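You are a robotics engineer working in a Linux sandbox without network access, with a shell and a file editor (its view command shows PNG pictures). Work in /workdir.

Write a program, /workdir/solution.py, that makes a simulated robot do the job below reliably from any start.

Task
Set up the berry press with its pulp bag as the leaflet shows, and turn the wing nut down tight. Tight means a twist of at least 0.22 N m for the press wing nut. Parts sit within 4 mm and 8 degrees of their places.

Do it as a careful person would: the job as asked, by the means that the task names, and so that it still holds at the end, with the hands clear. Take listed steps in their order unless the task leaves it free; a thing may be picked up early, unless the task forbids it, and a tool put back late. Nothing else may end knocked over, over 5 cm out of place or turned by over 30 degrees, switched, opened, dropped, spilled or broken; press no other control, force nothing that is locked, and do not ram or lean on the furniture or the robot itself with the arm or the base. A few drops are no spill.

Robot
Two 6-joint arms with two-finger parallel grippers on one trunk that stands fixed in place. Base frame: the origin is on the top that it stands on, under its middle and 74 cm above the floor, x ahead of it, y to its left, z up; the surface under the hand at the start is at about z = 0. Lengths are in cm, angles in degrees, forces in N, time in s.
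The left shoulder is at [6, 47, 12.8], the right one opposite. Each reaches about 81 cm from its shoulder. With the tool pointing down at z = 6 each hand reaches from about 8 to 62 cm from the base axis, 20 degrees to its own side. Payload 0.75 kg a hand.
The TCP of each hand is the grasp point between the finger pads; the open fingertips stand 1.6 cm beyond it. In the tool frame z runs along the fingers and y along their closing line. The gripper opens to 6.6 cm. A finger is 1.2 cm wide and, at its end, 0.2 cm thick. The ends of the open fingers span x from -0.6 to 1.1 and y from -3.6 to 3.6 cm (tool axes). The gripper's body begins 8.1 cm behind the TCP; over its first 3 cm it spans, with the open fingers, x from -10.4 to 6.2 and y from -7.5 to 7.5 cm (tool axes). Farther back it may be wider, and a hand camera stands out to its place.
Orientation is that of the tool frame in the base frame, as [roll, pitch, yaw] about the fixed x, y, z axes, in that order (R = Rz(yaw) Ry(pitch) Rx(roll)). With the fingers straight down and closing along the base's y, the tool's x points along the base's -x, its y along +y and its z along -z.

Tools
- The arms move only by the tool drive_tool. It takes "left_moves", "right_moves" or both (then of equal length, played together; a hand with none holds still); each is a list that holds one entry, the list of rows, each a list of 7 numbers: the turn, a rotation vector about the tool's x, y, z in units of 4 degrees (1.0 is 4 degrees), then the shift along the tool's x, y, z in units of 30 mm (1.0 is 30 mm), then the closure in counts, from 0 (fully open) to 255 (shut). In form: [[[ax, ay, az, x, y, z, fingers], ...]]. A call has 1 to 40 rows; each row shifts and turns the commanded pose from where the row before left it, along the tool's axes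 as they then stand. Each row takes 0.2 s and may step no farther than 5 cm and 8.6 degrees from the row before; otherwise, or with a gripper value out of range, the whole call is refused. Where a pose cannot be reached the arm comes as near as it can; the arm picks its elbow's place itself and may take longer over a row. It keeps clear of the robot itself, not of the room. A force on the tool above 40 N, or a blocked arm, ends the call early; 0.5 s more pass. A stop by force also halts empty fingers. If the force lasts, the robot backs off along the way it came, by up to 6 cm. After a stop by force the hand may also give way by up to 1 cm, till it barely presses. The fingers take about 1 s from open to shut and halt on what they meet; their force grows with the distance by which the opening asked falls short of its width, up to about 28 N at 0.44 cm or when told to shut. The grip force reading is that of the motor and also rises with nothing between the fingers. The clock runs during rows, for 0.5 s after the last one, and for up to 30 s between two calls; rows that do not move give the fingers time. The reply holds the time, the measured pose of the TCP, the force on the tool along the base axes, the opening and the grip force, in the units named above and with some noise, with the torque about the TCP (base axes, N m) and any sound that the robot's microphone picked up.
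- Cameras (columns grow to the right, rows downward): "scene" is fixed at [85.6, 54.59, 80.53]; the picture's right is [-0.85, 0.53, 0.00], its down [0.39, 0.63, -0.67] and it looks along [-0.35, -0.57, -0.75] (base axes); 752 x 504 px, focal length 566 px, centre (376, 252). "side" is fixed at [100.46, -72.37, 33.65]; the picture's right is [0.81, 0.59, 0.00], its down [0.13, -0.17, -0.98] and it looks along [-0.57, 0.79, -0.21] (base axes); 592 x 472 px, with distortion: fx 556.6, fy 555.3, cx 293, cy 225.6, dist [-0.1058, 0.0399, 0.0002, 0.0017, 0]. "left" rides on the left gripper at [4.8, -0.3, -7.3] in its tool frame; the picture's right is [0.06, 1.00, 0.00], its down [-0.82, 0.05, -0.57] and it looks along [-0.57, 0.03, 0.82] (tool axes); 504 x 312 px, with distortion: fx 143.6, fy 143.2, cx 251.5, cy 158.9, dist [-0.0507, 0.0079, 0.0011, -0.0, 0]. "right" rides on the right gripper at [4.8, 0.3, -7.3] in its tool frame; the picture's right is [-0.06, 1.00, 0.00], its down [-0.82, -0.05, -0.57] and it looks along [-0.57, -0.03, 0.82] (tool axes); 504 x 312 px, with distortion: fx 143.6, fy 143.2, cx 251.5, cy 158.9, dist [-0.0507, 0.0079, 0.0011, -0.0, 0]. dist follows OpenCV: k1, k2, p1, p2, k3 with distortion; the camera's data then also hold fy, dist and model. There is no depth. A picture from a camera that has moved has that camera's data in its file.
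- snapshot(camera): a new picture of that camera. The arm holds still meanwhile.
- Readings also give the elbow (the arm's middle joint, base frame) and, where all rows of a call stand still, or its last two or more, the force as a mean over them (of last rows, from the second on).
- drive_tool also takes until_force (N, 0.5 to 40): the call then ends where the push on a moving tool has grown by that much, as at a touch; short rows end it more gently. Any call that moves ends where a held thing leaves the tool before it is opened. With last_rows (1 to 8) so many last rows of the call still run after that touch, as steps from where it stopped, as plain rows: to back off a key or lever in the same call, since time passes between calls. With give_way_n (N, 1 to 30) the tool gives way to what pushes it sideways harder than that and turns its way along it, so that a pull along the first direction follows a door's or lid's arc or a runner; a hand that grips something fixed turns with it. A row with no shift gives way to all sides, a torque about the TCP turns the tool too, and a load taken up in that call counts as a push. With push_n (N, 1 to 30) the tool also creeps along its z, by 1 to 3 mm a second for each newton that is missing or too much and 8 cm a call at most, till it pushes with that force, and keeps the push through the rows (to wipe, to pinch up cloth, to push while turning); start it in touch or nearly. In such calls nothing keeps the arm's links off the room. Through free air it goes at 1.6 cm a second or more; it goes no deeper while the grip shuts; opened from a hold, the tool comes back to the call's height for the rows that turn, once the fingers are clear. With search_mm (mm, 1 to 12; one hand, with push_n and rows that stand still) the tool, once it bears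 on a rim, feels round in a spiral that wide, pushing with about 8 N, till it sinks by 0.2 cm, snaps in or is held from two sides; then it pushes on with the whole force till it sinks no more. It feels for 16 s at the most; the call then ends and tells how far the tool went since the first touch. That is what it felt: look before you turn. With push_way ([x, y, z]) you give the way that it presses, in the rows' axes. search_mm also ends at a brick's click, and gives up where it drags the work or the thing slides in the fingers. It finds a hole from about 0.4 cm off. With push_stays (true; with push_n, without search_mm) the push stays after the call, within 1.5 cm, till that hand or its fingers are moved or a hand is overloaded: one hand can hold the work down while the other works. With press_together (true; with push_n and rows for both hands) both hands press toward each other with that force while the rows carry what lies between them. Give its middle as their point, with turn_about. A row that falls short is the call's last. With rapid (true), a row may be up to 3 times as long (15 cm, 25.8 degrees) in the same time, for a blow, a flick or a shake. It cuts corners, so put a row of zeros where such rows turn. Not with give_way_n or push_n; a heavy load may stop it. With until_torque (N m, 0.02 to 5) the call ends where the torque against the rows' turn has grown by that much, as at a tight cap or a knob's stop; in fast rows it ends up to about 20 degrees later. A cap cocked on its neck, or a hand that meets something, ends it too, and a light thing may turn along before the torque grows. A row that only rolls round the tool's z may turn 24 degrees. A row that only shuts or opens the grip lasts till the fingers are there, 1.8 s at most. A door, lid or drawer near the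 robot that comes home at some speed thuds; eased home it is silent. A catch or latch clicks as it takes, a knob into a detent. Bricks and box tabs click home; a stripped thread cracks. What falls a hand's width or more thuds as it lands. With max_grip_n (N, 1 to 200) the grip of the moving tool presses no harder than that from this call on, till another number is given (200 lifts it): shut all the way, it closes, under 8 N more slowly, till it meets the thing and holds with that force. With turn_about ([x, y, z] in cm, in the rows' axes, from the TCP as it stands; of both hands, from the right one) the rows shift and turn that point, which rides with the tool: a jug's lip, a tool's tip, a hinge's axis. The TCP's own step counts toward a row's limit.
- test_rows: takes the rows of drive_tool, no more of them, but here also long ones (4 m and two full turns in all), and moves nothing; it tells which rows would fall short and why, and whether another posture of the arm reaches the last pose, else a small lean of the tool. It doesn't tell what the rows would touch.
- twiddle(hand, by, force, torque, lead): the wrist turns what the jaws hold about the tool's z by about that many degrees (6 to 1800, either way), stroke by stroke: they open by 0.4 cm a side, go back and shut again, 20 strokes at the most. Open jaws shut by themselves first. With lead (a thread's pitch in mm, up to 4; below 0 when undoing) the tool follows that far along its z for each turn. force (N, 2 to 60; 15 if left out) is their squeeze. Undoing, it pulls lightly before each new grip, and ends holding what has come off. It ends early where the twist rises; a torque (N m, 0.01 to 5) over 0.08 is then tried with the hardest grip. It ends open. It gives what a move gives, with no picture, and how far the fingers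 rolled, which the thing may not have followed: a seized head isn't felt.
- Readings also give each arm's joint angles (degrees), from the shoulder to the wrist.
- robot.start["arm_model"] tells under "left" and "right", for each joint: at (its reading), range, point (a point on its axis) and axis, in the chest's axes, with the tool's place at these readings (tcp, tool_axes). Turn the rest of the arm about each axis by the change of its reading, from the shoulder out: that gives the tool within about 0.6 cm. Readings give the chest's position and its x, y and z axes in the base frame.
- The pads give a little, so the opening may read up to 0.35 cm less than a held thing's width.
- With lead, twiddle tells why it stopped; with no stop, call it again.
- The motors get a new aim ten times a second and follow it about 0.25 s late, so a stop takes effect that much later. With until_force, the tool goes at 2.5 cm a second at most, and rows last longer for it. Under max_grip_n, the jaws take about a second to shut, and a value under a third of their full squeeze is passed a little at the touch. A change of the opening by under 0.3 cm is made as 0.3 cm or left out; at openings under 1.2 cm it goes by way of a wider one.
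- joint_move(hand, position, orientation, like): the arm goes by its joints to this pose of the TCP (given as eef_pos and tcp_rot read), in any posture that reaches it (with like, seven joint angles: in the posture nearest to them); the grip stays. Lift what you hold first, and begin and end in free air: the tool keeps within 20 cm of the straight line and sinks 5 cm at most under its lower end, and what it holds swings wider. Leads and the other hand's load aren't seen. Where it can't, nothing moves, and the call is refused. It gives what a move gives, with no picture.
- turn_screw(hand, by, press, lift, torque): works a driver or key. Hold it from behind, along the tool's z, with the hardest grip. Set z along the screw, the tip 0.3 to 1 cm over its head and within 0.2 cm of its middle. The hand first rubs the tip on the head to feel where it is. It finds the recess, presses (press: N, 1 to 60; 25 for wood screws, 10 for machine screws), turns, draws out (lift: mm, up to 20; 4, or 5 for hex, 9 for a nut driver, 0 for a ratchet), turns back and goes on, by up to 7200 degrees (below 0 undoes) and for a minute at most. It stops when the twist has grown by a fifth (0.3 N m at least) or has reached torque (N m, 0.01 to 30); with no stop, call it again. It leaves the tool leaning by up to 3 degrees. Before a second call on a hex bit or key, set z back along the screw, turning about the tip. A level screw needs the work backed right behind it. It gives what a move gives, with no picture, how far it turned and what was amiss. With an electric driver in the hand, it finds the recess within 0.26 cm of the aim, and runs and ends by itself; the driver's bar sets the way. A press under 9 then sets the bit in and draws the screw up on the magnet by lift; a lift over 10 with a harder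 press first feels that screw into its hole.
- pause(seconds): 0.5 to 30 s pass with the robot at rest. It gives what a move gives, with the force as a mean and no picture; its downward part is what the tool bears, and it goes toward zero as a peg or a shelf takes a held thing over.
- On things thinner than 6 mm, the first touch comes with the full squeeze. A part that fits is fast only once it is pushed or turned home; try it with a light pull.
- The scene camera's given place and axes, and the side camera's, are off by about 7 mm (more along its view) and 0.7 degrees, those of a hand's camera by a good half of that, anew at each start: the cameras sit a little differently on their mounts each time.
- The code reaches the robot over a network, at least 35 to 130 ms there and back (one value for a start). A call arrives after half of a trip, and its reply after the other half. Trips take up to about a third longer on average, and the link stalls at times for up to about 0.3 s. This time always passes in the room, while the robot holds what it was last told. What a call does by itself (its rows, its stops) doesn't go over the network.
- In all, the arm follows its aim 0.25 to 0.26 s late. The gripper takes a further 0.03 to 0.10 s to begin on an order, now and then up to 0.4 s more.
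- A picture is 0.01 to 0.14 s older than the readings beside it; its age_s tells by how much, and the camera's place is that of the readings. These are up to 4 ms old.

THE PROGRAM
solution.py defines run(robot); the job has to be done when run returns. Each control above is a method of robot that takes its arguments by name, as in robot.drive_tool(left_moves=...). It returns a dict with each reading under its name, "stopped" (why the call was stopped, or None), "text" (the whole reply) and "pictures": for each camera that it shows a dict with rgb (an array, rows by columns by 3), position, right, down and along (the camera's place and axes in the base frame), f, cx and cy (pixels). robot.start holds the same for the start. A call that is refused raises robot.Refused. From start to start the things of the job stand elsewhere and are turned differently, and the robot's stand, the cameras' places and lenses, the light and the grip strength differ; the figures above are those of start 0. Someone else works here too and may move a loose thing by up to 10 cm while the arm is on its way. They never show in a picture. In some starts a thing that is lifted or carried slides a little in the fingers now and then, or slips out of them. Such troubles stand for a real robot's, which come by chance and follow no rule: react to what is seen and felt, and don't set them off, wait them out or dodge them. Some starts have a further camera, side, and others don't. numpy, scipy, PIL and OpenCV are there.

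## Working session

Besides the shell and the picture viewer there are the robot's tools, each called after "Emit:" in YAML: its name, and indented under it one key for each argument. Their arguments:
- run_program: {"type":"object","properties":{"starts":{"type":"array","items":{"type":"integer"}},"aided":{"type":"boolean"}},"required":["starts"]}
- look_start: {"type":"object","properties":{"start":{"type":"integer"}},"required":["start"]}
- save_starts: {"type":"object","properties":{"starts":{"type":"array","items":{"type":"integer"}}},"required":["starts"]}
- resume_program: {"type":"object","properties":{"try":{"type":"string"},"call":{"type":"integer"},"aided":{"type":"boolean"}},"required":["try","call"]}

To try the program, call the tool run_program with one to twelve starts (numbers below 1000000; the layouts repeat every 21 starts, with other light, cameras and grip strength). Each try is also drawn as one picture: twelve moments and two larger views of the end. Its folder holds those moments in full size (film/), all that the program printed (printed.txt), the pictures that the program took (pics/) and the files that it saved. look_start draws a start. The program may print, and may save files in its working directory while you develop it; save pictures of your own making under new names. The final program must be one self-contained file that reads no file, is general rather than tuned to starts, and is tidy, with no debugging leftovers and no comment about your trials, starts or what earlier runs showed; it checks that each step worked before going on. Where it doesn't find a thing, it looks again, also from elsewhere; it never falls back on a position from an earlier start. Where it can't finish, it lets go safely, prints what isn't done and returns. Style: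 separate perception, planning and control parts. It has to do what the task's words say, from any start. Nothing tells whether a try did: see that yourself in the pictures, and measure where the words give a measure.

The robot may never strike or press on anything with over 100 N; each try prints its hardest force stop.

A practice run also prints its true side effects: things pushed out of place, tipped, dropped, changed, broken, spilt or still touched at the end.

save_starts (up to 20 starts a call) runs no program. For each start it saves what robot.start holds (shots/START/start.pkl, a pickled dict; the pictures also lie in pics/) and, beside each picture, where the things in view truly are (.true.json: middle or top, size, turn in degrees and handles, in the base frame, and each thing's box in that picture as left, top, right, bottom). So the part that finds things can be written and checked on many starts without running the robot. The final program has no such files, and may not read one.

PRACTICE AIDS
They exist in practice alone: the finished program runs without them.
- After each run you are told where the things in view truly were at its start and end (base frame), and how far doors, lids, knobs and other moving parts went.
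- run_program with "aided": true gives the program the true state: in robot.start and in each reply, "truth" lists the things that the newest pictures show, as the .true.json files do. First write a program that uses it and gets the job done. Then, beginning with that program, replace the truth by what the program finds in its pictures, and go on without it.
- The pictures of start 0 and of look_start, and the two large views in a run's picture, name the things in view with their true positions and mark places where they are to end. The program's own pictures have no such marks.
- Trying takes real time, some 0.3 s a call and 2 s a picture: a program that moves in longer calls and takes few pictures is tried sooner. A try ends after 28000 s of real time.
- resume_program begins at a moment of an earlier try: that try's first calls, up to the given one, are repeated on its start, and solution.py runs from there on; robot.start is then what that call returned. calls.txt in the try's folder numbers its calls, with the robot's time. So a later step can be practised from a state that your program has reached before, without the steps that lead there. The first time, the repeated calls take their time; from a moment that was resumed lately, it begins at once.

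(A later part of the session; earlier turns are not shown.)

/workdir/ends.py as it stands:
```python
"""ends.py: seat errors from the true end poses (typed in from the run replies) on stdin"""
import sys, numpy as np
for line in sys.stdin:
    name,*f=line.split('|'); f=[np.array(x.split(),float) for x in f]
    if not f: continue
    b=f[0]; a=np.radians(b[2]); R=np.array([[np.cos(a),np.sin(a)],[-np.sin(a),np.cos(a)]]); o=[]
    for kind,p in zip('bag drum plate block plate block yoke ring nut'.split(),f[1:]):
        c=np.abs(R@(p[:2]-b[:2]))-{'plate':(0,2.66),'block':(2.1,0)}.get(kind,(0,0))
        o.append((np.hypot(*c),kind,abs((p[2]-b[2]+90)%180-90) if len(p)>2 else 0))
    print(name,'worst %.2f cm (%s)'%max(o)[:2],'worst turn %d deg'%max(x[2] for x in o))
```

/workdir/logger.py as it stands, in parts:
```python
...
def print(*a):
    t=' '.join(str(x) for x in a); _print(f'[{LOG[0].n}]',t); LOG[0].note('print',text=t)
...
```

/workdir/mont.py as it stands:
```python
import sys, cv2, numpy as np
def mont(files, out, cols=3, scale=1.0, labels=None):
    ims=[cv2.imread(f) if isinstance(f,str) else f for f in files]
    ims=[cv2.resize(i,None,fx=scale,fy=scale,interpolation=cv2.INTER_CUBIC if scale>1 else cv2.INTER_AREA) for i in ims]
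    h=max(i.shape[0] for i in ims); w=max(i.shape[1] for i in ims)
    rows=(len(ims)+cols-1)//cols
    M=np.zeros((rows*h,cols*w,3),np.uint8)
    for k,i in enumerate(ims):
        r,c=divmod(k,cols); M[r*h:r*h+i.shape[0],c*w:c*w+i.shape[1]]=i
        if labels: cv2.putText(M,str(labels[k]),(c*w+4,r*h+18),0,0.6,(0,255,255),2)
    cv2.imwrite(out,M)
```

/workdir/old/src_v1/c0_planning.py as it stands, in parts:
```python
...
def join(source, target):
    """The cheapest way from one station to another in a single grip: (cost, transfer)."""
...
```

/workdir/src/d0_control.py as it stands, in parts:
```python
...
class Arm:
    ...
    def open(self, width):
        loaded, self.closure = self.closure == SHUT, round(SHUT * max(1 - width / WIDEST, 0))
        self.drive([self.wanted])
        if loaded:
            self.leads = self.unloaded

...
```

Emit:
run_program:
  starts: [2111,2112,2113,2114,2115,2116,2117,2118,2119,2120]

```text
start 2111: the program ran to its end; ended at 1278 s after 1052 calls; force stops 0; side effects: none; picture: runs/059_start2111/film.png
truly, at the start (base frame, cm): berry press base middle [44.7, -0.2, 9.3], turned 89.0 degrees; drain grate middle [62.7, -3.9, 2.2], turned -9.0 degrees; berry pulp bag middle [55.7, -29.7, 2.9], turned -151.0 degrees; slatted press drum middle [41.0, -21.2, 4.4], turned 89.0 degrees; half-round press plate middle [37.8, 16.9, 2.5], turned 89.0 degrees; press block middle [43.0, 26.0, 1.9], turned 91.0 degrees; half-round press plate middle [48.0, 16.8, 2.5], turned -91.0 degrees; press block middle [37.8, 33.7, 1.9], turned 34.0 degrees; press yoke middle [61.3, 14.9, 2.2], turned -165.0 degrees; thrust ring middle [62.4, 33.4, 1.4], turned -63.0 degrees; press wing nut middle [60.0, 22.6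, 2.3], turned -45.0 degrees; leaflet middle [22.8, 0.0, 14.2], turned 89.0 degrees; project board middle [39.2, -0.2, 0.5], turned 89.0 degrees
truly, at the end (base frame, cm): berry press base middle [44.7, -0.2, 9.3], turned 89.0 degrees; berry pulp bag middle [44.6, -0.2, 6.3], turned -126.0 degrees; slatted press drum middle [44.9, -0.1, 7.2], turned 9.0 degrees; half-round press plate middle [42.1, -0.1, 9.9], turned 89.0 degrees; press block middle [44.7, -2.2, 11.9], turned 90.0 degrees; half-round press plate middle [47.4, -0.2, 9.9], turned -91.0 degrees; press block middle [44.8, 1.9, 11.9], turned 89.0 degrees; press yoke middle [44.8, -0.1, 13.6], turned 89.0 degrees; thrust ring middle [44.7, -0.1, 15.4], turned 177.0 degrees; press wing nut middle [44.7, -0.2, 17.3], turned -123.0 degrees; leaflet middle [22.9, 0.0, 14.2], turned 89.0 degrees; project board middle [39.2, -0.1, 0.5], turned 89.0 degrees
Setback: the left hand is empty
The press is set up and its wing nut is tight.

start 2112: the program ran to its end; ended at 1485 s after 1180 calls; force stops 0; side effects: none; picture: runs/059_start2112/film.png
truly, at the start (base frame, cm): berry press base middle [42.9, -2.9, 9.3], turned 89.0 degrees; drain grate middle [56.3, -14.5, 2.2], turned 89.0 degrees; berry pulp bag middle [58.8, -29.4, 2.9], turned 28.0 degrees; slatted press drum middle [40.2, -28.3, 4.4], turned 110.0 degrees; half-round press plate middle [36.0, 14.2, 2.5], turned 89.0 degrees; press block middle [31.6, 24.4, 1.9], turned 99.0 degrees; half-round press plate middle [44.8, 29.9, 2.5], turned -16.0 degrees; press block middle [57.7, 19.0, 1.9], turned -169.0 degrees; press yoke middle [59.9, -2.8, 2.2], turned -176.0 degrees; thrust ring middle [49.9, 9.3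, 1.4], turned -118.0 degrees; press wing nut middle [57.0, 28.2, 2.3], turned 171.0 degrees; leaflet middle [21.0, -2.6, 14.2], turned 89.0 degrees; project board middle [37.4, -2.8, 0.5], turned 89.0 degrees
truly, at the end (base frame, cm): berry press base middle [42.9, -2.9, 9.3], turned 89.0 degrees; berry pulp bag middle [42.9, -2.9, 6.3], turned 92.0 degrees; slatted press drum middle [42.9, -3.0, 7.2], turned 112.0 degrees; half-round press plate middle [45.6, -2.9, 9.9], turned -90.0 degrees; press block middle [42.9, -5.0, 11.9], turned 90.0 degrees; half-round press plate middle [40.2, -2.8, 9.9], turned 90.0 degrees; press block middle [43.0, -0.8, 11.9], turned -89.0 degrees; press yoke middle [43.0, -3.0, 13.6], turned -91.0 degrees; thrust ring middle [42.9, -2.9, 15.4], turned -107.0 degrees; press wing nut middle [42.9, -2.9, 17.3], turned 92.0 degrees; project board middle [37.4, -2.8, 0.5], turned 89.0 degrees; leaflet middle [21.1, -2.6, 14.2], turned 89.0 degrees
Setback: the right hand is empty
The press is set up and its wing nut is tight.

start 2113: the program ran to its end; ended at 1187 s after 985 calls; force stops 0; side effects: none; picture: runs/059_start2113/film.png
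truly, at the start (base frame, cm): berry press base middle [39.2, -1.1, 9.3], turned 87.0 degrees; drain grate middle [52.1, -13.2, 2.2], turned 87.0 degrees; berry pulp bag middle [50.3, -31.0, 2.9], turned 98.0 degrees; slatted press drum middle [34.7, -21.9, 4.4], turned 87.0 degrees; half-round press plate middle [32.9, 16.3, 2.5], turned 87.0 degrees; press block middle [38.4, 25.2, 1.9], turned 89.0 degrees; half-round press plate middle [43.1, 15.8, 2.5], turned -93.0 degrees; press block middle [38.7, 30.2, 1.9], turned 85.0 degrees; press yoke middle [54.9, 11.5, 2.2], turned 137.0 degrees; thrust ring middle [60.2, 0.2, 1.4], turned -43.0 degrees; press wing nut middle [59.3, 30.7, 2.3], turned -107.0 degrees; leaflet middle [17.3, 0.0, 14.2], turned 87.0 degrees; project board middle [33.7, -0.8, 0.5], turned 87.0 degrees
truly, at the end (base frame, cm): berry press base middle [39.2, -1.1, 9.3], turned 87.0 degrees; berry pulp bag middle [39.2, -1.0, 6.3], turned 75.0 degrees; slatted press drum middle [39.0, -1.0, 7.2], turned 83.0 degrees; half-round press plate middle [36.6, -0.8, 9.9], turned 87.0 degrees; press block middle [39.1, -3.0, 11.9], turned -93.0 degrees; half-round press plate middle [41.8, -1.1, 9.9], turned -92.0 degrees; press block middle [39.4, 1.1, 11.9], turned -93.0 degrees; press yoke middle [39.1, -1.0, 13.6], turned 87.0 degrees; thrust ring middle [39.1, -1.0, 15.4], turned -66.0 degrees; press wing nut middle [39.2, -1.1, 17.3], turned -113.0 degrees; project board middle [33.7, -0.8, 0.5], turned 87.0 degrees; leaflet middle [17.3, 0.0, 14.2], turned 87.0 degrees
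The press is set up and its wing nut is tight.

start 2114: the program ran to its end; ended at 1358 s after 1052 calls; force stops 0; side effects: none; picture: runs/059_start2114/film.png
truly, at the start (base frame, cm): berry press base middle [45.7, -3.8, 9.3], turned 85.0 degrees; drain grate middle [61.6, -8.3, 2.2], turned -104.0 degrees; berry pulp bag middle [60.8, -35.7, 2.9], turned 101.0 degrees; slatted press drum middle [41.9, -24.7, 4.4], turned 180.0 degrees; half-round press plate middle [40.0, 13.7, 2.5], turned 85.0 degrees; press block middle [41.6, 22.2, 1.9], turned 91.0 degrees; half-round press plate middle [50.2, 12.9, 2.5], turned -95.0 degrees; press block middle [44.1, 29.6, 1.9], turned 180.0 degrees; press yoke middle [63.9, 8.3, 2.2], turned -118.0 degrees; thrust ring middle [49.4, -15.1, 1.4], turned -8.0 degrees; press wing nut middle [62.4, 28.8, 2.3], turned 17.0 degrees; leaflet middle [23.9, -2.1, 14.2], turned 85.0 degrees; project board middle [40.2, -3.4, 0.5], turned 85.0 degrees
truly, at the end (base frame, cm): berry press base middle [45.6, -3.8, 9.3], turned 85.0 degrees; berry pulp bag middle [45.5, -3.7, 6.3], turned -166.0 degrees; slatted press drum middle [45.6, -3.7, 7.2], turned 123.0 degrees; half-round press plate middle [42.8, -3.6, 9.9], turned 85.0 degrees; press block middle [45.3, -5.9, 11.9], turned 86.0 degrees; half-round press plate middle [48.2, -4.0, 9.9], turned -95.0 degrees; press block middle [45.8, -1.8, 11.9], turned -94.0 degrees; press yoke middle [45.5, -3.8, 13.6], turned -94.0 degrees; thrust ring middle [45.5, -3.8, 15.4], turned -31.0 degrees; press wing nut middle [45.6, -3.8, 17.3], turned -107.0 degrees; leaflet middle [23.9, -2.1, 14.2], turned 85.0 degrees; project board middle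 [40.2, -3.4, 0.5], turned 85.0 degrees
The press is set up and its wing nut is tight.

start 2115: the program ran to its end; ended at 1314 s after 1064 calls; force stops 0; side effects: none; picture: runs/059_start2115/film.png
truly, at the start (base frame, cm): berry press base middle [40.2, 0.1, 9.3], turned 83.0 degrees; drain grate middle [55.6, -11.6, 2.2], turned -6.0 degrees; berry pulp bag middle [51.5, -32.5, 2.9], turned -172.0 degrees; slatted press drum middle [35.9, -22.8, 4.4], turned 83.0 degrees; half-round press plate middle [35.1, 17.8, 2.5], turned 83.0 degrees; press block middle [38.4, 28.2, 1.9], turned -122.0 degrees; half-round press plate middle [45.2, 16.6, 2.5], turned -97.0 degrees; press block middle [64.7, 29.8, 1.9], turned 178.0 degrees; press yoke middle [56.0, 18.1, 2.2], turned 152.0 degrees; thrust ring middle [55.1, -1.5, 1.4], turned -87.0 degrees; press wing nut middle [55.0, 32.0, 2.3], turned -65.0 degrees; leaflet middle [18.5, 2.6, 14.2], turned 83.0 degrees; project board middle [34.7, 0.7, 0.5], turned 83.0 degrees
truly, at the end (base frame, cm): berry press base middle [39.9, -0.4, 9.3], turned 84.0 degrees; berry pulp bag middle [39.9, -0.6, 6.3], turned 178.0 degrees; slatted press drum middle [40.0, -0.3, 7.2], turned 22.0 degrees; half-round press plate middle [37.3, -0.1, 9.9], turned 83.0 degrees; press block middle [40.1, 1.6, 11.9], turned 84.0 degrees; half-round press plate middle [42.6, -0.7, 9.9], turned -96.0 degrees; press block middle [39.5, -2.4, 11.9], turned -96.0 degrees; press yoke middle [39.9, -0.4, 13.6], turned 84.0 degrees; thrust ring middle [39.9, -0.4, 15.4], turned -81.0 degrees; press wing nut middle [39.9, -0.4, 17.3], turned -128.0 degrees; leaflet middle [18.5, 2.6, 14.2], turned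 83.0 degrees; project board middle [34.7, 0.7, 0.5], turned 83.0 degrees
The press is set up and its wing nut is tight.

start 2116: the program ran to its end; ended at 1319 s after 1075 calls; force stops 0; side effects: none; picture: runs/059_start2116/film.png
truly, at the start (base frame, cm): berry press base middle [42.0, 1.0, 9.3], turned 94.0 degrees; drain grate middle [59.9, -10.0, 2.2], turned -148.0 degrees; berry pulp bag middle [57.8, -30.8, 2.9], turned 27.0 degrees; slatted press drum middle [41.3, -18.7, 4.4], turned 177.0 degrees; half-round press plate middle [33.6, 17.4, 2.5], turned 94.0 degrees; press block middle [38.0, 27.0, 1.9], turned 96.0 degrees; half-round press plate middle [44.9, 19.1, 2.5], turned -65.0 degrees; press block middle [34.9, 35.2, 1.8], turned 135.0 degrees; press yoke middle [60.9, 17.0, 2.2], turned -94.0 degrees; thrust ring middle [54.7, 1.0, 1.4], turned 0.0 degrees; press wing nut middle [60.1, 35.7, 2.3], turned -79.0 degrees; leaflet middle [20.2, -0.7, 14.2], turned 94.0 degrees; project board middle [36.6, 0.6, 0.5], turned 94.0 degrees
truly, at the end (base frame, cm): berry press base middle [42.0, 1.0, 9.3], turned 94.0 degrees; berry pulp bag middle [41.6, 0.9, 6.3], turned 123.0 degrees; slatted press drum middle [41.8, 0.9, 7.2], turned 77.0 degrees; half-round press plate middle [39.1, 0.7, 9.9], turned 95.0 degrees; press block middle [42.0, -1.2, 11.9], turned -85.0 degrees; half-round press plate middle [44.5, 1.2, 9.9], turned -83.0 degrees; press block middle [41.7, 3.0, 11.9], turned 95.0 degrees; press yoke middle [41.9, 1.1, 13.6], turned -85.0 degrees; thrust ring middle [41.9, 1.0, 15.4], turned -6.0 degrees; press wing nut middle [42.0, 1.0, 17.3], turned -119.0 degrees; leaflet middle [20.2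, -0.7, 14.2], turned 94.0 degrees; project board middle [36.5, 0.6, 0.5], turned 94.0 degrees
Setback: the left hand is blocked
The press is set up and its wing nut is tight.

start 2117: the program ran to its end; ended at 1270 s after 1028 calls; force stops 0; side effects: none; picture: runs/059_start2117/film.png
truly, at the start (base frame, cm): berry press base middle [43.2, 0.5, 9.3], turned 95.0 degrees; drain grate middle [57.6, -9.9, 2.2], turned 95.0 degrees; berry pulp bag middle [55.8, -32.4, 2.9], turned 83.0 degrees; slatted press drum middle [42.4, -19.5, 4.4], turned -81.0 degrees; half-round press plate middle [34.7, 16.8, 2.5], turned 95.0 degrees; press block middle [39.0, 26.4, 1.9], turned 97.0 degrees; half-round press plate middle [44.9, 17.7, 2.5], turned -85.0 degrees; press block middle [35.5, 32.8, 1.9], turned -61.0 degrees; press yoke middle [62.3, 17.4, 2.2], turned -97.0 degrees; thrust ring middle [62.4, 3.8, 1.4], turned 7.0 degrees; press wing nut middle [28.0, 30.5, 2.3], turned -74.0 degrees; leaflet middle [21.4, -1.3, 14.2], turned 95.0 degrees; project board middle [37.7, 0.0, 0.5], turned 95.0 degrees
truly, at the end (base frame, cm): berry press base middle [43.2, 0.4, 9.3], turned 94.0 degrees; berry pulp bag middle [43.2, 0.4, 6.3], turned 118.0 degrees; slatted press drum middle [43.2, 0.5, 7.2], turned -172.0 degrees; half-round press plate middle [40.4, 0.3, 9.9], turned 94.0 degrees; press block middle [43.1, 2.6, 11.9], turned -85.0 degrees; half-round press plate middle [46.0, 0.7, 9.9], turned -86.0 degrees; press block middle [43.3, -1.7, 11.9], turned -85.0 degrees; press yoke middle [43.2, 0.6, 13.6], turned -85.0 degrees; thrust ring middle [43.2, 0.5, 15.4], turned -18.0 degrees; press wing nut middle [43.2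, 0.4, 17.3], turned -105.0 degrees; leaflet middle [21.4, -1.3, 14.2], turned 95.0 degrees; project board middle [37.7, 0.0, 0.5], turned 95.0 degrees
Setback: the grate isn't where it was
The press is set up and its wing nut is tight.

start 2118: the program ran to its end; ended at 1200 s after 1019 calls; force stops 0; side effects: none; picture: runs/059_start2118/film.png
truly, at the start (base frame, cm): berry press base middle [43.2, 4.1, 9.3], turned 93.0 degrees; drain grate middle [60.9, 0.3, 2.2], turned -129.0 degrees; berry pulp bag middle [58.2, -27.7, 2.9], turned -89.0 degrees; slatted press drum middle [42.0, -15.6, 4.4], turned -113.0 degrees; half-round press plate middle [35.2, 20.7, 2.5], turned 93.0 degrees; press block middle [28.6, 29.7, 1.9], turned 93.0 degrees; half-round press plate middle [45.4, 21.3, 2.5], turned -87.0 degrees; press block middle [46.9, 38.0, 1.9], turned 136.0 degrees; press yoke middle [54.8, 22.5, 2.2], turned -142.0 degrees; thrust ring middle [46.4, 30.4, 1.4], turned 54.0 degrees; press wing nut middle [60.0, 37.7, 2.3], turned -99.0 degrees; leaflet middle [21.4, 2.9, 14.2], turned 93.0 degrees; project board middle [37.7, 3.8, 0.5], turned 93.0 degrees
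truly, at the end (base frame, cm): berry press base middle [43.2, 4.1, 9.3], turned 93.0 degrees; berry pulp bag middle [43.1, 4.1, 6.3], turned -60.0 degrees; slatted press drum middle [43.0, 4.2, 7.2], turned -179.0 degrees; half-round press plate middle [40.5, 4.0, 9.9], turned 93.0 degrees; press block middle [43.2, 2.1, 11.9], turned -87.0 degrees; half-round press plate middle [45.7, 4.3, 9.9], turned -87.0 degrees; press block middle [43.1, 6.2, 11.9], turned -87.0 degrees; press yoke middle [43.2, 4.1, 13.6], turned -87.0 degrees; thrust ring middle [43.2, 4.0, 15.4], turned 6.0 degrees; press wing nut middle [43.2, 4.1, 17.3], turned -120.0 degrees; project board middle [37.7, 3.8, 0.5], turned 93.0 degrees; leaflet middle [21.4, 2.9, 14.2], turned 93.0 degrees
The press is set up and its wing nut is tight.

start 2119: the program ran to its end; ended at 1118 s after 971 calls; force stops 0; side effects: none; picture: runs/059_start2119/film.png
truly, at the start (base frame, cm): berry press base middle [42.5, 3.0, 9.3], turned 96.0 degrees; drain grate middle [60.5, 2.9, 2.2], turned -38.0 degrees; berry pulp bag middle [57.7, -18.7, 2.9], turned 176.0 degrees; slatted press drum middle [41.4, -18.3, 4.4], turned 96.0 degrees; half-round press plate middle [33.5, 19.1, 2.5], turned 96.0 degrees; press block middle [37.5, 28.8, 1.9], turned 98.0 degrees; half-round press plate middle [43.7, 20.2, 2.5], turned -84.0 degrees; press block middle [45.2, 36.2, 1.9], turned -8.0 degrees; press yoke middle [55.7, 24.4, 2.2], turned -153.0 degrees; thrust ring middle [57.5, 14.5, 1.4], turned 137.0 degrees; press wing nut middle [54.7, 36.7, 2.3], turned -121.0 degrees; leaflet middle [20.7, 0.5, 14.2], turned 96.0 degrees; project board middle [37.0, 2.4, 0.5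], turned 96.0 degrees
truly, at the end (base frame, cm): berry press base middle [42.4, 2.9, 9.3], turned 95.0 degrees; berry pulp bag middle [42.2, 2.9, 6.3], turned 161.0 degrees; slatted press drum middle [42.3, 3.0, 7.2], turned 58.0 degrees; half-round press plate middle [39.6, 2.7, 9.9], turned 96.0 degrees; press block middle [42.5, 0.8, 11.9], turned -85.0 degrees; half-round press plate middle [45.0, 3.2, 9.9], turned -84.0 degrees; press block middle [42.1, 5.1, 11.9], turned -84.0 degrees; press yoke middle [42.3, 3.0, 13.6], turned 96.0 degrees; thrust ring middle [42.3, 3.0, 15.4], turned 123.0 degrees; press wing nut middle [42.4, 2.9, 17.3], turned -150.0 degrees; project board middle [37.0, 2.4, 0.5], turned 96.0 degrees; leaflet middle [20.7, 0.5, 14.2], turned 96.0 degrees
The press is set up and its wing nut is tight.

start 2120: the program ran to its end; ended at 1499 s after 1139 calls; force stops 0; side effects: none; picture: runs/059_start2120/film.png
truly, at the start (base frame, cm): berry press base middle [46.2, -3.1, 9.3], turned 84.0 degrees; drain grate middle [62.8, -7.1, 2.2], turned 148.0 degrees; berry pulp bag middle [55.4, -34.0, 2.9], turned -34.0 degrees; slatted press drum middle [40.7, -23.7, 4.4], turned 84.0 degrees; half-round press plate middle [40.8, 14.5, 2.5], turned 84.0 degrees; press block middle [46.8, 23.2, 1.9], turned 86.0 degrees; half-round press plate middle [51.0, 13.5, 2.5], turned -96.0 degrees; press block middle [39.1, 26.4, 1.9], turned 160.0 degrees; press yoke middle [63.2, 27.4, 2.2], turned -24.0 degrees; thrust ring middle [67.0, 20.6, 1.4], turned 21.0 degrees; press wing nut middle [46.7, 27.3, 2.3], turned -3.0 degrees; leaflet middle [24.4, -1.0, 14.2], turned 84.0 degrees; project board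 middle [40.7, -2.6, 0.5], turned 84.0 degrees
truly, at the end (base frame, cm): berry press base middle [46.3, -3.1, 9.3], turned 84.0 degrees; berry pulp bag middle [46.4, -3.1, 6.3], turned 28.0 degrees; slatted press drum middle [46.2, -3.1, 7.2], turned 70.0 degrees; half-round press plate middle [43.6, -2.9, 9.9], turned 84.0 degrees; press block middle [46.0, -5.2, 11.9], turned -96.0 degrees; half-round press plate middle [49.0, -3.4, 9.9], turned -96.0 degrees; press block middle [46.5, -1.1, 11.9], turned -96.0 degrees; press yoke middle [46.3, -3.0, 13.6], turned -96.0 degrees; thrust ring middle [46.2, -3.0, 15.4], turned -19.0 degrees; press wing nut middle [46.3, -3.1, 17.3], turned -82.0 degrees; leaflet middle [24.5, -1.0, 14.2], turned 84.0 degrees; project board middle [40.7, -2.6, 0.5], turned 84.0 degrees
Setback: the plate isn't where it was
The press is set up and its wing nut is tight.
```

```bash
cd /workdir && cmp solution.py old/final_058.py && python ends.py <<'EOF'
2111|44.7 -0.2 89|44.6 -0.2|44.9 -0.1|42.1 -0.1 89|44.7 -2.2 90|47.4 -0.2 -91|44.8 1.9 89|44.8 -0.1 89|44.7 -0.1|44.7 -0.2
2112|42.9 -2.9 89|42.9 -2.9|42.9 -3.0|45.6 -2.9 -90|42.9 -5.0 90|40.2 -2.8 90|43.0 -0.8 -89|43.0 -3.0 -91|42.9 -2.9|42.9 -2.9
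2113|39.2 -1.1 87|39.2 -1.0|39.0 -1.0|36.6 -0.8 87|39.1 -3.0 -93|41.8 -1.1 -92|39.4 1.1 -93|39.1 -1.0 87|39.1 -1.0|39.2 -1.1
2114|45.6 -3.8 85|45.5 -3.7|45.6 -3.7|42.8 -3.6 85|45.3 -5.9 86|48.2 -4.0 -95|45.8 -1.8 -94|45.5 -3.8 -94|45.5 -3.8|45.6 -3.8
2115|39.9 -0.4 84|39.9 -0.6|40.0 -0.3|37.3 -0.1 83|40.1 1.6 84|42.6 -0.7 -96|39.5 -2.4 -96|39.9 -0.4 84|39.9 -0.4|39.9 -0.4
2116|42.0 1.0 94|41.6 0.9|41.8 0.9|39.1 0.7 95|42.0 -1.2 -85|44.5 1.2 -83|41.7 3.0 95|41.9 1.1 -85|41.9 1.0|42.0 1.0
2117|43.2 0.4 94|43.2 0.4|43.2 0.5|40.4 0.3 94|43.1 2.6 -85|46.0 0.7 -86|43.3 -1.7 -85|43.2 0.6 -85|43.2 0.5|43.2 0.4
2118|43.2 4.1 93|43.1 4.1|43.0 4.2|40.5 4.0 93|43.2 2.1 -87|45.7 4.3 -87|43.1 6.2 -87|43.2 4.1 -87|43.2 4.0|43.2 4.1
2119|42.4 2.9 95|42.2 2.9|42.3 3.0|39.6 2.7 96|42.5 0.8 -85|45.0 3.2 -84|42.1 5.1 -84|42.3 3.0 96|42.3 3.0|42.4 2.9
2120|46.3 -3.1 84|46.4 -3.1|46.2 -3.1|43.6 -2.9 84|46.0 -5.2 -96|49.0 -3.4 -96|46.5 -1.1 -96|46.3 -3.0 -96|46.2 -3.0|46.3 -3.1
EOF
ls runs/059_start2116/film; ls runs/059_start2116/pics | wc -l
```

```text
2111 worst 0.22 cm (drum) worst turn 1 deg
2112 worst 0.14 cm (yoke) worst turn 2 deg
2113 worst 0.22 cm (drum) worst turn 1 deg
2114 worst 0.15 cm (plate) worst turn 1 deg
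2115 worst 0.20 cm (block) worst turn 1 deg
2116 worst 0.41 cm (bag) worst turn 3 deg
2117 worst 0.20 cm (yoke) worst turn 1 deg
2118 worst 0.22 cm (drum) worst turn 0 deg
2119 worst 0.20 cm (bag) worst turn 1 deg
2120 worst 0.14 cm (ring) worst turn 0 deg
00_0s.png
01_175s.png
02_416s.png
03_555s.png
04_645s.png
05_747s.png
06_833s.png
07_868s.png
08_930s.png
09_1049s.png
10_1197s.png
11_1319s.png
638
```

View /workdir/runs/059_start2116/film.png

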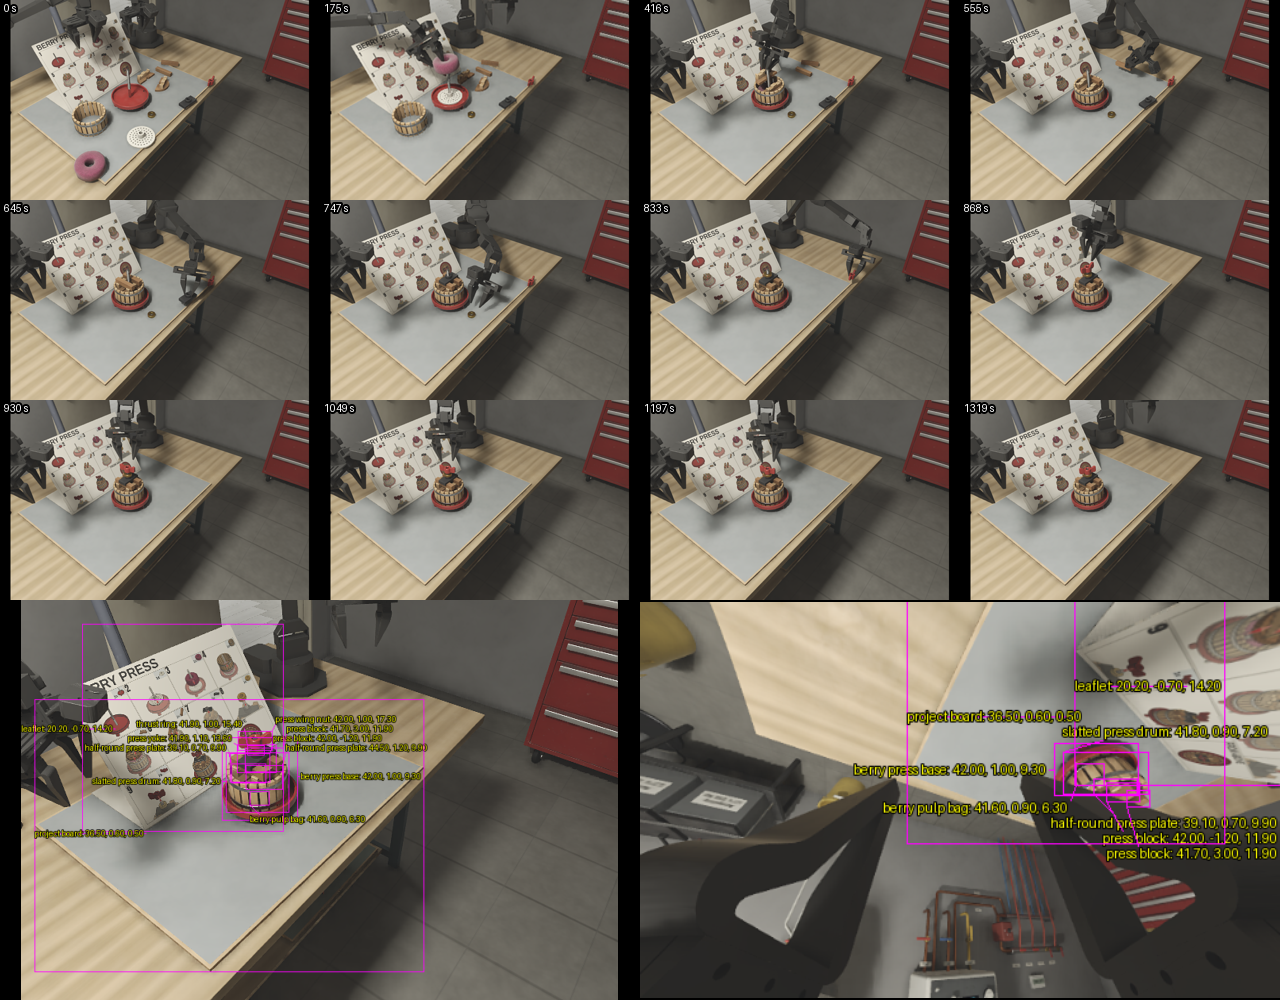

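```bash
cd /workdir && python - <<'EOF'
import glob,json,os,numpy as np
fs=sorted(glob.glob('runs/059_start2116/pics/*.json'))
print(os.path.basename(fs[40]),open(fs[40]).read()[:400].replace('\n','').replace(' ',''))
calls=[l.split() for l in open('runs/059_start2116/calls.txt') if l[0].isdigit()]
snaps=[c for c in calls if c[-1]=='snapshot']; print(len(fs),len(snaps))
off=len(fs)-len(snaps); o=[]
for f,c in zip(fs[off:],snaps):
    if 190<float(c[1])<560 and ('left' in f or 'right' in f):
        d=json.load(open(f)); p=np.round(d['position']).astype(int)
        if abs(p[1])<25: o.append(f"{os.path.basename(f)[:-5]} c{c[0]} {c[1]}s {p[0]},{p[1]},{p[2]}")
print('; '.join(o))
EOF
```

```text
1094_scene.json {"position":[106.4,-50.87,72.99],"right":[0.7376,0.6752,0.0],"down":[0.438,-0.4785,-0.761],"along":[-0.5139,0.5614,-0.6487],"f":629.9,"cx":376.0,"cy":252.0,"age_s":0.096}
319 315
160_right c202 233.4s 37,-7,27; 167_right c207 244.6s 37,-7,26; 213_right c212 247.7s 37,-7,13; 219_right c219 254.1s 36,-8,17; 247_right c276 325.6s 32,-1,28; 252_right c281 333.6s 32,0,29; 289_right c286 336.4s 32,0,14; 295_right c294 344.0s 31,-1,18; 323_left c334 385.6s 44,10,21; 329_left c339 395.0s 44,10,21; 348_left c343 397.1s 44,10,17; 354_left c352 405.2s 44,11,21; 381_left c397 453.8s 38,10,19; 385_left c402 464.6s 38,10,19; 411_left c406 466.9s 38,10,15; 417_left c412 472.4s 38,11,19; 442_left c467 523.1s 33,2,23; 446_left c473 536.7s 33,2,23; 465_left c478 545.3s 33,2,19; 486_left c483 548.3s 33,2,19; 492_left c490 554.9s 33,2,23
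```

```bash
cd /workdir && python - <<'EOF'
import cv2
from mont import mont
n='219_right 247_right 295_right 323_left 354_left 381_left 417_left 492_left'.split()
ims=[cv2.resize(cv2.imread(f'runs/059_start2116/pics/{k}.png')[0:200,152:352],None,fx=2,fy=2,interpolation=cv2.INTER_CUBIC) for k in n]
mont(ims,'tmp/a.png',4,1.0,n)
EOF
awk 'NR>=225 && NR<=800 {k=$NF; if(k==p) c++; else { if(p=="drive_tool" && c>=12) printf "%d-%d(%d) ", s,s+c-1,c; c=1; s=$1 } p=k}' runs/059_start2116/calls.txt
```

```text
231-262(32) 306-321(16) 362-384(23) 423-438(16) 442-459(18) 503-518(16) 522-537(16) 581-601(21) 647-658(12) 678-694(17) 749-765(17) 
```

View /workdir/tmp/a.png

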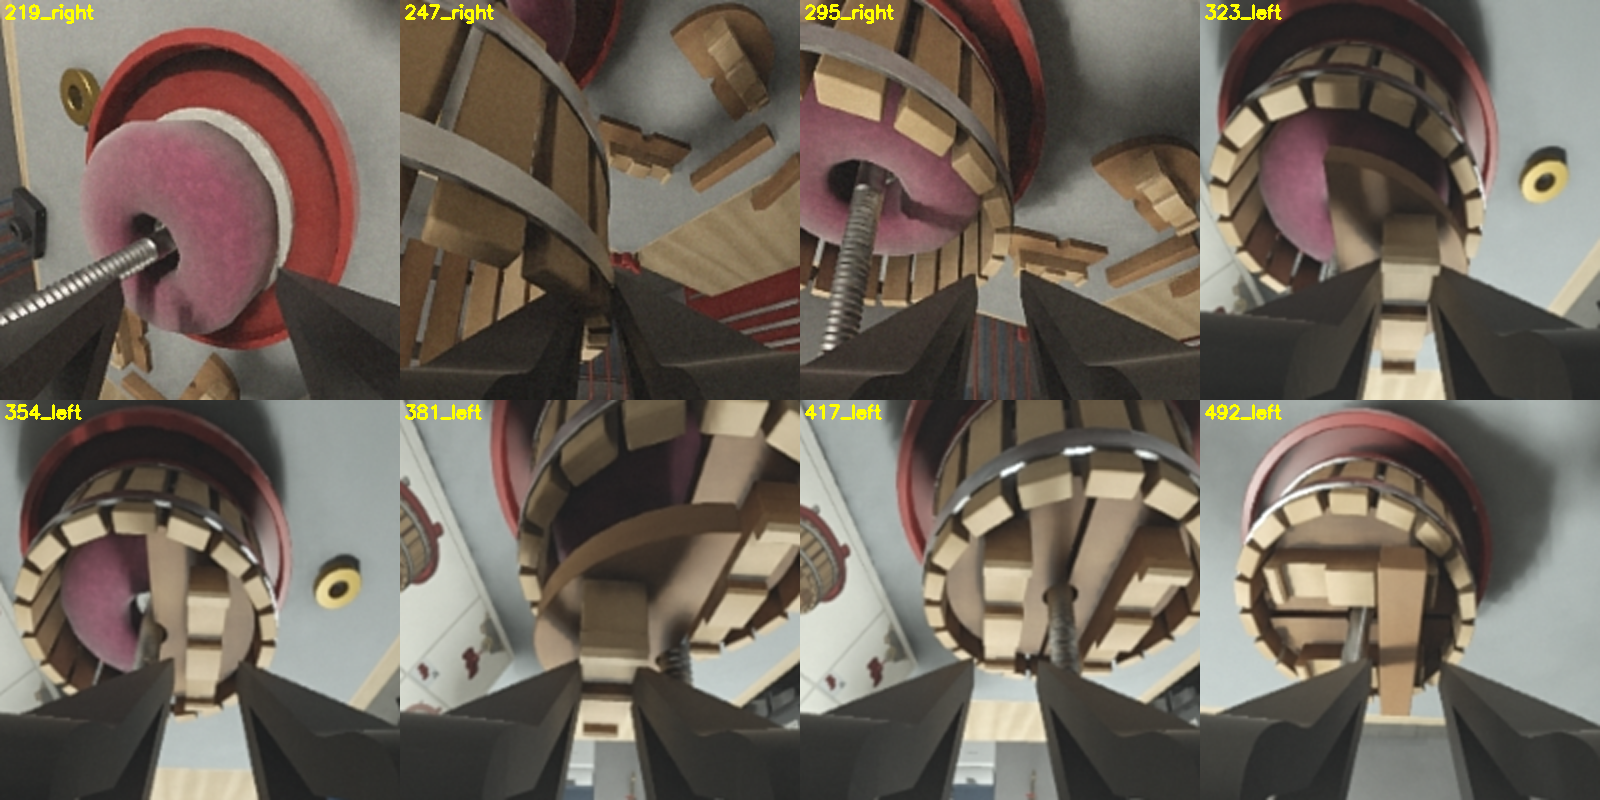

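```bash
cd /workdir && printf 'def run(robot):\n    return\n' > solution.py
```

```text
(no output)
```

Emit:
resume_program:
  try: "059_start2116"
  call: 222

```text
start 2116: the program ran to its end; ended at 272 s after 0 calls; force stops 0; side effects: press drum is still touched; picture: runs/060_start2116/film.png
truly, at the start (base frame, cm): berry press base middle [42.0, 1.0, 9.3], turned 94.0 degrees; drain grate middle [59.9, -10.0, 2.2], turned -148.0 degrees; berry pulp bag middle [57.8, -30.8, 2.9], turned 27.0 degrees; slatted press drum middle [41.3, -18.7, 4.4], turned 177.0 degrees; half-round press plate middle [33.6, 17.4, 2.5], turned 94.0 degrees; press block middle [38.0, 27.0, 1.9], turned 96.0 degrees; half-round press plate middle [44.9, 19.1, 2.5], turned -65.0 degrees; press block middle [34.9, 35.2, 1.8], turned 135.0 degrees; press yoke middle [60.9, 17.0, 2.2], turned -94.0 degrees; thrust ring middle [54.7, 1.0, 1.4], turned 0.0 degrees; press wing nut middle [60.1, 35.7, 2.3], turned -79.0 degrees; leaflet middle [20.2, -0.7, 14.2], turned 94.0 degrees; project board middle [36.6, 0.6, 0.5], turned 94.0 degrees
truly, at the end (base frame, cm): berry press base middle [42.0, 1.0, 9.3], turned 94.0 degrees; drain grate middle [42.1, 0.9, 5.0], turned -113.0 degrees; berry pulp bag middle [42.0, 1.0, 6.3], turned 124.0 degrees; slatted press drum middle [42.3, 1.2, 22.2], turned 77.0 degrees; half-round press plate middle [33.6, 17.4, 2.5], turned 94.0 degrees; press block middle [38.0, 27.0, 1.9], turned 96.0 degrees; half-round press plate middle [44.9, 19.1, 2.5], turned -65.0 degrees; press block middle [34.9, 35.2, 1.8], turned 134.0 degrees; press yoke middle [60.9, 17.0, 2.2], turned -94.0 degrees; thrust ring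 middle [54.7, 1.0, 1.4], turned 0.0 degrees; press wing nut middle [60.1, 35.7, 2.3], turned -79.0 degrees; leaflet middle [20.2, -0.7, 14.2], turned 94.0 degrees; project board middle [36.6, 0.6, 0.5], turned 94.0 degrees
```

Emit:
resume_program:
  try: "059_start2116"
  call: 416

```text
start 2116: the program ran to its end; ended at 477 s after 0 calls; force stops 0; side effects: none; picture: runs/061_start2116/film.png
truly, at the start (base frame, cm): berry press base middle [42.0, 1.0, 9.3], turned 94.0 degrees; drain grate middle [59.9, -10.0, 2.2], turned -148.0 degrees; berry pulp bag middle [57.8, -30.8, 2.9], turned 27.0 degrees; slatted press drum middle [41.3, -18.7, 4.4], turned 177.0 degrees; half-round press plate middle [33.6, 17.4, 2.5], turned 94.0 degrees; press block middle [38.0, 27.0, 1.9], turned 96.0 degrees; half-round press plate middle [44.9, 19.1, 2.5], turned -65.0 degrees; press block middle [34.9, 35.2, 1.8], turned 135.0 degrees; press yoke middle [60.9, 17.0, 2.2], turned -94.0 degrees; thrust ring middle [54.7, 1.0, 1.4], turned 0.0 degrees; press wing nut middle [60.1, 35.7, 2.3], turned -79.0 degrees; leaflet middle [20.2, -0.7, 14.2], turned 94.0 degrees; project board middle [36.6, 0.6, 0.5], turned 94.0 degrees
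truly, at the end (base frame, cm): berry press base middle [42.1, 1.0, 9.3], turned 94.0 degrees; drain grate middle [42.0, 1.0, 5.0], turned -113.0 degrees; berry pulp bag middle [41.7, 0.9, 6.3], turned 124.0 degrees; slatted press drum middle [42.0, 1.0, 7.2], turned 77.0 degrees; half-round press plate middle [39.2, 0.7, 9.9], turned 98.0 degrees; press block middle [38.0, 27.0, 1.9], turned 96.0 degrees; half-round press plate middle [44.6, 1.4, 9.9], turned -78.0 degrees; press block middle [34.0, 34.2, 1.9], turned 123.0 degrees; press yoke middle [60.9, 17.0, 2.2], turned -94.0 degrees; thrust ring middle [54.7, 1.0, 1.4], turned 0.0 degrees; press wing nut middle [60.1, 35.7, 2.3], turned -79.0 degrees; project board middle [36.6, 0.6, 0.5], turned 94.0 degrees; leaflet middle [20.2, -0.7, 14.2], turned 94.0 degrees
```

```bash
cd /workdir && cp old/final_058.py solution.py && wc -l solution.py
```

```text
2238 solution.py
```

```bash
cd /workdir && cat > solution.py <<'EOF'
def run(robot):
    print({k: robot.start[k] for k in ("left_eef_pos", "left_force", "left_gripper_width") if k in robot.start})
EOF
sed -n '378,394p' runs/059_start2116/calls.txt | tr '\n' ';'
```

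```text
378 433.8 s drive_tool;379 434.6 s drive_tool;380 435.4 s drive_tool;381 436.2 s drive_tool;382 437.0 s drive_tool;383 437.8 s drive_tool;384 438.6 s drive_tool;385 438.7 s snapshot;386 438.8 s snapshot;387 438.9 s snapshot;388 440.9 s drive_tool;389 441.7 s drive_tool;390 443.7 s drive_tool;391 443.8 s snapshot;392 443.9 s snapshot;393 444.1 s snapshot;394 451.7 s drive_tool;
```

Emit:
resume_program:
  try: "059_start2116"
  call: 372

```text
start 2116: the program ran to its end; ended at 428 s after 0 calls; force stops 0; side effects: press half0 is still touched; picture: runs/062_start2116/film.png
truly, at the start (base frame, cm): berry press base middle [42.0, 1.0, 9.3], turned 94.0 degrees; drain grate middle [59.9, -10.0, 2.2], turned -148.0 degrees; berry pulp bag middle [57.8, -30.8, 2.9], turned 27.0 degrees; slatted press drum middle [41.3, -18.7, 4.4], turned 177.0 degrees; half-round press plate middle [33.6, 17.4, 2.5], turned 94.0 degrees; press block middle [38.0, 27.0, 1.9], turned 96.0 degrees; half-round press plate middle [44.9, 19.1, 2.5], turned -65.0 degrees; press block middle [34.9, 35.2, 1.8], turned 135.0 degrees; press yoke middle [60.9, 17.0, 2.2], turned -94.0 degrees; thrust ring middle [54.7, 1.0, 1.4], turned 0.0 degrees; press wing nut middle [60.1, 35.7, 2.3], turned -79.0 degrees; leaflet middle [20.2, -0.7, 14.2], turned 94.0 degrees; project board middle [36.6, 0.6, 0.5], turned 94.0 degrees
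truly, at the end (base frame, cm): berry press base middle [42.0, 1.0, 9.3], turned 94.0 degrees; drain grate middle [42.1, 0.9, 5.0], turned -113.0 degrees; berry pulp bag middle [42.0, 1.0, 6.3], turned 124.0 degrees; slatted press drum middle [42.1, 1.0, 7.2], turned 77.0 degrees; half-round press plate middle [39.4, 0.7, 12.2], turned 94.0 degrees; press block middle [38.0, 27.0, 1.9], turned 96.0 degrees; half-round press plate middle [44.7, 1.3, 9.9], turned -86.0 degrees; press block middle [34.9, 35.2, 1.8], turned 134.0 degrees; press yoke middle [60.9, 17.0, 2.2], turned -94.0 degrees; thrust ring middle [54.7, 1.0, 1.4], turned 0.0 degrees; press wing nut middle [60.1, 35.7, 2.3], turned -79.0 degrees; project board middle [36.6, 0.6, 0.5], turned 94.0 degrees; leaflet middle [20.2, -0.7, 14.2], turned 94.0 degrees
{'left_eef_pos': [39.14, 1.64, 13.68], 'left_force': [1.6, -2.2, 3.9], 'left_gripper_width': 1.51}
```

Emit:
resume_program:
  try: "059_start2116"
  call: 384

```text
start 2116: the program ran to its end; ended at 439 s after 0 calls; force stops 0; side effects: press half0 is still touched; picture: runs/063_start2116/film.png
truly, at the start (base frame, cm): berry press base middle [42.0, 1.0, 9.3], turned 94.0 degrees; drain grate middle [59.9, -10.0, 2.2], turned -148.0 degrees; berry pulp bag middle [57.8, -30.8, 2.9], turned 27.0 degrees; slatted press drum middle [41.3, -18.7, 4.4], turned 177.0 degrees; half-round press plate middle [33.6, 17.4, 2.5], turned 94.0 degrees; press block middle [38.0, 27.0, 1.9], turned 96.0 degrees; half-round press plate middle [44.9, 19.1, 2.5], turned -65.0 degrees; press block middle [34.9, 35.2, 1.8], turned 135.0 degrees; press yoke middle [60.9, 17.0, 2.2], turned -94.0 degrees; thrust ring middle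 [54.7, 1.0, 1.4], turned 0.0 degrees; press wing nut middle [60.1, 35.7, 2.3], turned -79.0 degrees; leaflet middle [20.2, -0.7, 14.2], turned 94.0 degrees; project board middle [36.6, 0.6, 0.5], turned 94.0 degrees
truly, at the end (base frame, cm): berry press base middle [42.0, 1.0, 9.3], turned 94.0 degrees; drain grate middle [42.1, 0.9, 5.0], turned -113.0 degrees; berry pulp bag middle [42.0, 1.0, 6.3], turned 125.0 degrees; slatted press drum middle [42.1, 1.0, 7.2], turned 77.0 degrees; half-round press plate middle [39.6, 0.8, 9.9], turned 94.0 degrees; press block middle [38.0, 27.0, 1.9], turned 96.0 degrees; half-round press plate middle [44.7, 1.2, 9.9], turned -85.0 degrees; press block middle [34.9, 35.2, 1.8], turned 134.0 degrees; press yoke middle [60.9, 17.0, 2.2], turned -94.0 degrees; thrust ring middle [54.7, 1.0, 1.4], turned 0.0 degrees; press wing nut middle [60.1, 35.7, 2.3], turned -79.0 degrees; project board middle [36.6, 0.6, 0.5], turned 94.0 degrees; leaflet middle [20.2, -0.7, 14.2], turned 94.0 degrees
{'left_eef_pos': [39.29, 1.56, 11.95], 'left_force': [6.7, -6.0, 4.7], 'left_gripper_width': 1.51}
```

```bash
cd /workdir && cp old/final_058.py solution.py && wc -l solution.py
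```

```text
2238 solution.py
```

```bash
cd /workdir && cat > solution.py <<'EOF'
def run(robot):
    print({k: robot.start[k] for k in ("left_eef_pos", "left_tcp_rot", "left_force", "left_gripper_width") if k in robot.start})
EOF
python - <<'EOF'
import cv2
from mont import mont
n='385_left 411_left 417_left'.split()
ims=[cv2.resize(cv2.imread(f'runs/059_start2116/pics/{k}.png')[0:180,162:342],None,fx=2.5,fy=2.5,interpolation=cv2.INTER_CUBIC) for k in n]
mont(ims,'tmp/a.png',3,1.0,n)
EOF
```

```text
(no output)
```

Emit:
resume_program:
  try: "059_start2116"
  call: 388

```text
start 2116: the program ran to its end; ended at 442 s after 0 calls; force stops 0; side effects: berry press is still touched; picture: runs/064_start2116/film.png
truly, at the start (base frame, cm): berry press base middle [42.0, 1.0, 9.3], turned 94.0 degrees; drain grate middle [59.9, -10.0, 2.2], turned -148.0 degrees; berry pulp bag middle [57.8, -30.8, 2.9], turned 27.0 degrees; slatted press drum middle [41.3, -18.7, 4.4], turned 177.0 degrees; half-round press plate middle [33.6, 17.4, 2.5], turned 94.0 degrees; press block middle [38.0, 27.0, 1.9], turned 96.0 degrees; half-round press plate middle [44.9, 19.1, 2.5], turned -65.0 degrees; press block middle [34.9, 35.2, 1.8], turned 135.0 degrees; press yoke middle [60.9, 17.0, 2.2], turned -94.0 degrees; thrust ring middle [54.7, 1.0, 1.4], turned 0.0 degrees; press wing nut middle [60.1, 35.7, 2.3], turned -79.0 degrees; leaflet middle [20.2, -0.7, 14.2], turned 94.0 degrees; project board middle [36.6, 0.6, 0.5], turned 94.0 degrees
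truly, at the end (base frame, cm): berry press base middle [42.0, 1.0, 9.3], turned 94.0 degrees; drain grate middle [42.1, 0.9, 5.0], turned -113.0 degrees; berry pulp bag middle [42.0, 1.0, 6.3], turned 125.0 degrees; slatted press drum middle [42.1, 1.0, 7.2], turned 77.0 degrees; half-round press plate middle [39.6, 0.7, 9.9], turned 94.0 degrees; press block middle [38.0, 27.0, 1.9], turned 96.0 degrees; half-round press plate middle [44.7, 1.2, 9.9], turned -85.0 degrees; press block middle [34.9, 35.2, 1.8], turned 134.0 degrees; press yoke middle [60.9, 17.0, 2.2], turned -94.0 degrees; thrust ring middle [54.7, 1.0, 1.4], turned 0.0 degrees; press wing nut middle [60.1, 35.7, 2.3], turned -79.0 degrees; project board middle [36.6, 0.6, 0.5], turned 94.0 degrees; leaflet middle [20.2, -0.7, 14.2], turned 94.0 degrees
{'left_eef_pos': [39.14, 1.6, 11.9], 'left_tcp_rot': [179.3, 34.9, 93.2], 'left_force': [-1.9, 1.6, -0.1], 'left_gripper_width': 2.21}
```

Emit:
resume_program:
  try: "059_start2116"
  call: 389

```text
start 2116: the program ran to its end; ended at 443 s after 0 calls; force stops 0; side effects: berry press is still touched; picture: runs/065_start2116/film.png
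truly, at the start (base frame, cm): berry press base middle [42.0, 1.0, 9.3], turned 94.0 degrees; drain grate middle [59.9, -10.0, 2.2], turned -148.0 degrees; berry pulp bag middle [57.8, -30.8, 2.9], turned 27.0 degrees; slatted press drum middle [41.3, -18.7, 4.4], turned 177.0 degrees; half-round press plate middle [33.6, 17.4, 2.5], turned 94.0 degrees; press block middle [38.0, 27.0, 1.9], turned 96.0 degrees; half-round press plate middle [44.9, 19.1, 2.5], turned -65.0 degrees; press block middle [34.9, 35.2, 1.8], turned 135.0 degrees; press yoke middle [60.9, 17.0, 2.2], turned -94.0 degrees; thrust ring middle [54.7, 1.0, 1.4], turned 0.0 degrees; press wing nut middle [60.1, 35.7, 2.3], turned -79.0 degrees; leaflet middle [20.2, -0.7, 14.2], turned 94.0 degrees; project board middle [36.6, 0.6, 0.5], turned 94.0 degrees
truly, at the end (base frame, cm): berry press base middle [42.0, 1.0, 9.3], turned 94.0 degrees; drain grate middle [42.1, 0.9, 5.0], turned -113.0 degrees; berry pulp bag middle [42.0, 1.0, 6.3], turned 125.0 degrees; slatted press drum middle [42.1, 1.0, 7.2], turned 77.0 degrees; half-round press plate middle [39.6, 0.7, 9.9], turned 94.0 degrees; press block middle [38.0, 27.0, 1.9], turned 96.0 degrees; half-round press plate middle [44.7, 1.2, 9.9], turned -85.0 degrees; press block middle [34.9, 35.2, 1.8], turned 134.0 degrees; press yoke middle [60.9, 17.0, 2.2], turned -94.0 degrees; thrust ring middle [54.7, 1.0, 1.4], turned 0.0 degrees; press wing nut middle [60.1, 35.7, 2.3], turned -79.0 degrees; project board middle [36.6, 0.6, 0.5], turned 94.0 degrees; leaflet middle [20.2, -0.7, 14.2], turned 94.0 degrees
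{'left_eef_pos': [39.22, 1.66, 12.09], 'left_tcp_rot': [179.5, 34.5, 93.7], 'left_force': [-1.6, 1.6, -5.6], 'left_gripper_width': 2.21}
```

```bash
cd /workdir && cp old/final_058.py solution.py && wc -l solution.py
```

```text
2238 solution.py
```

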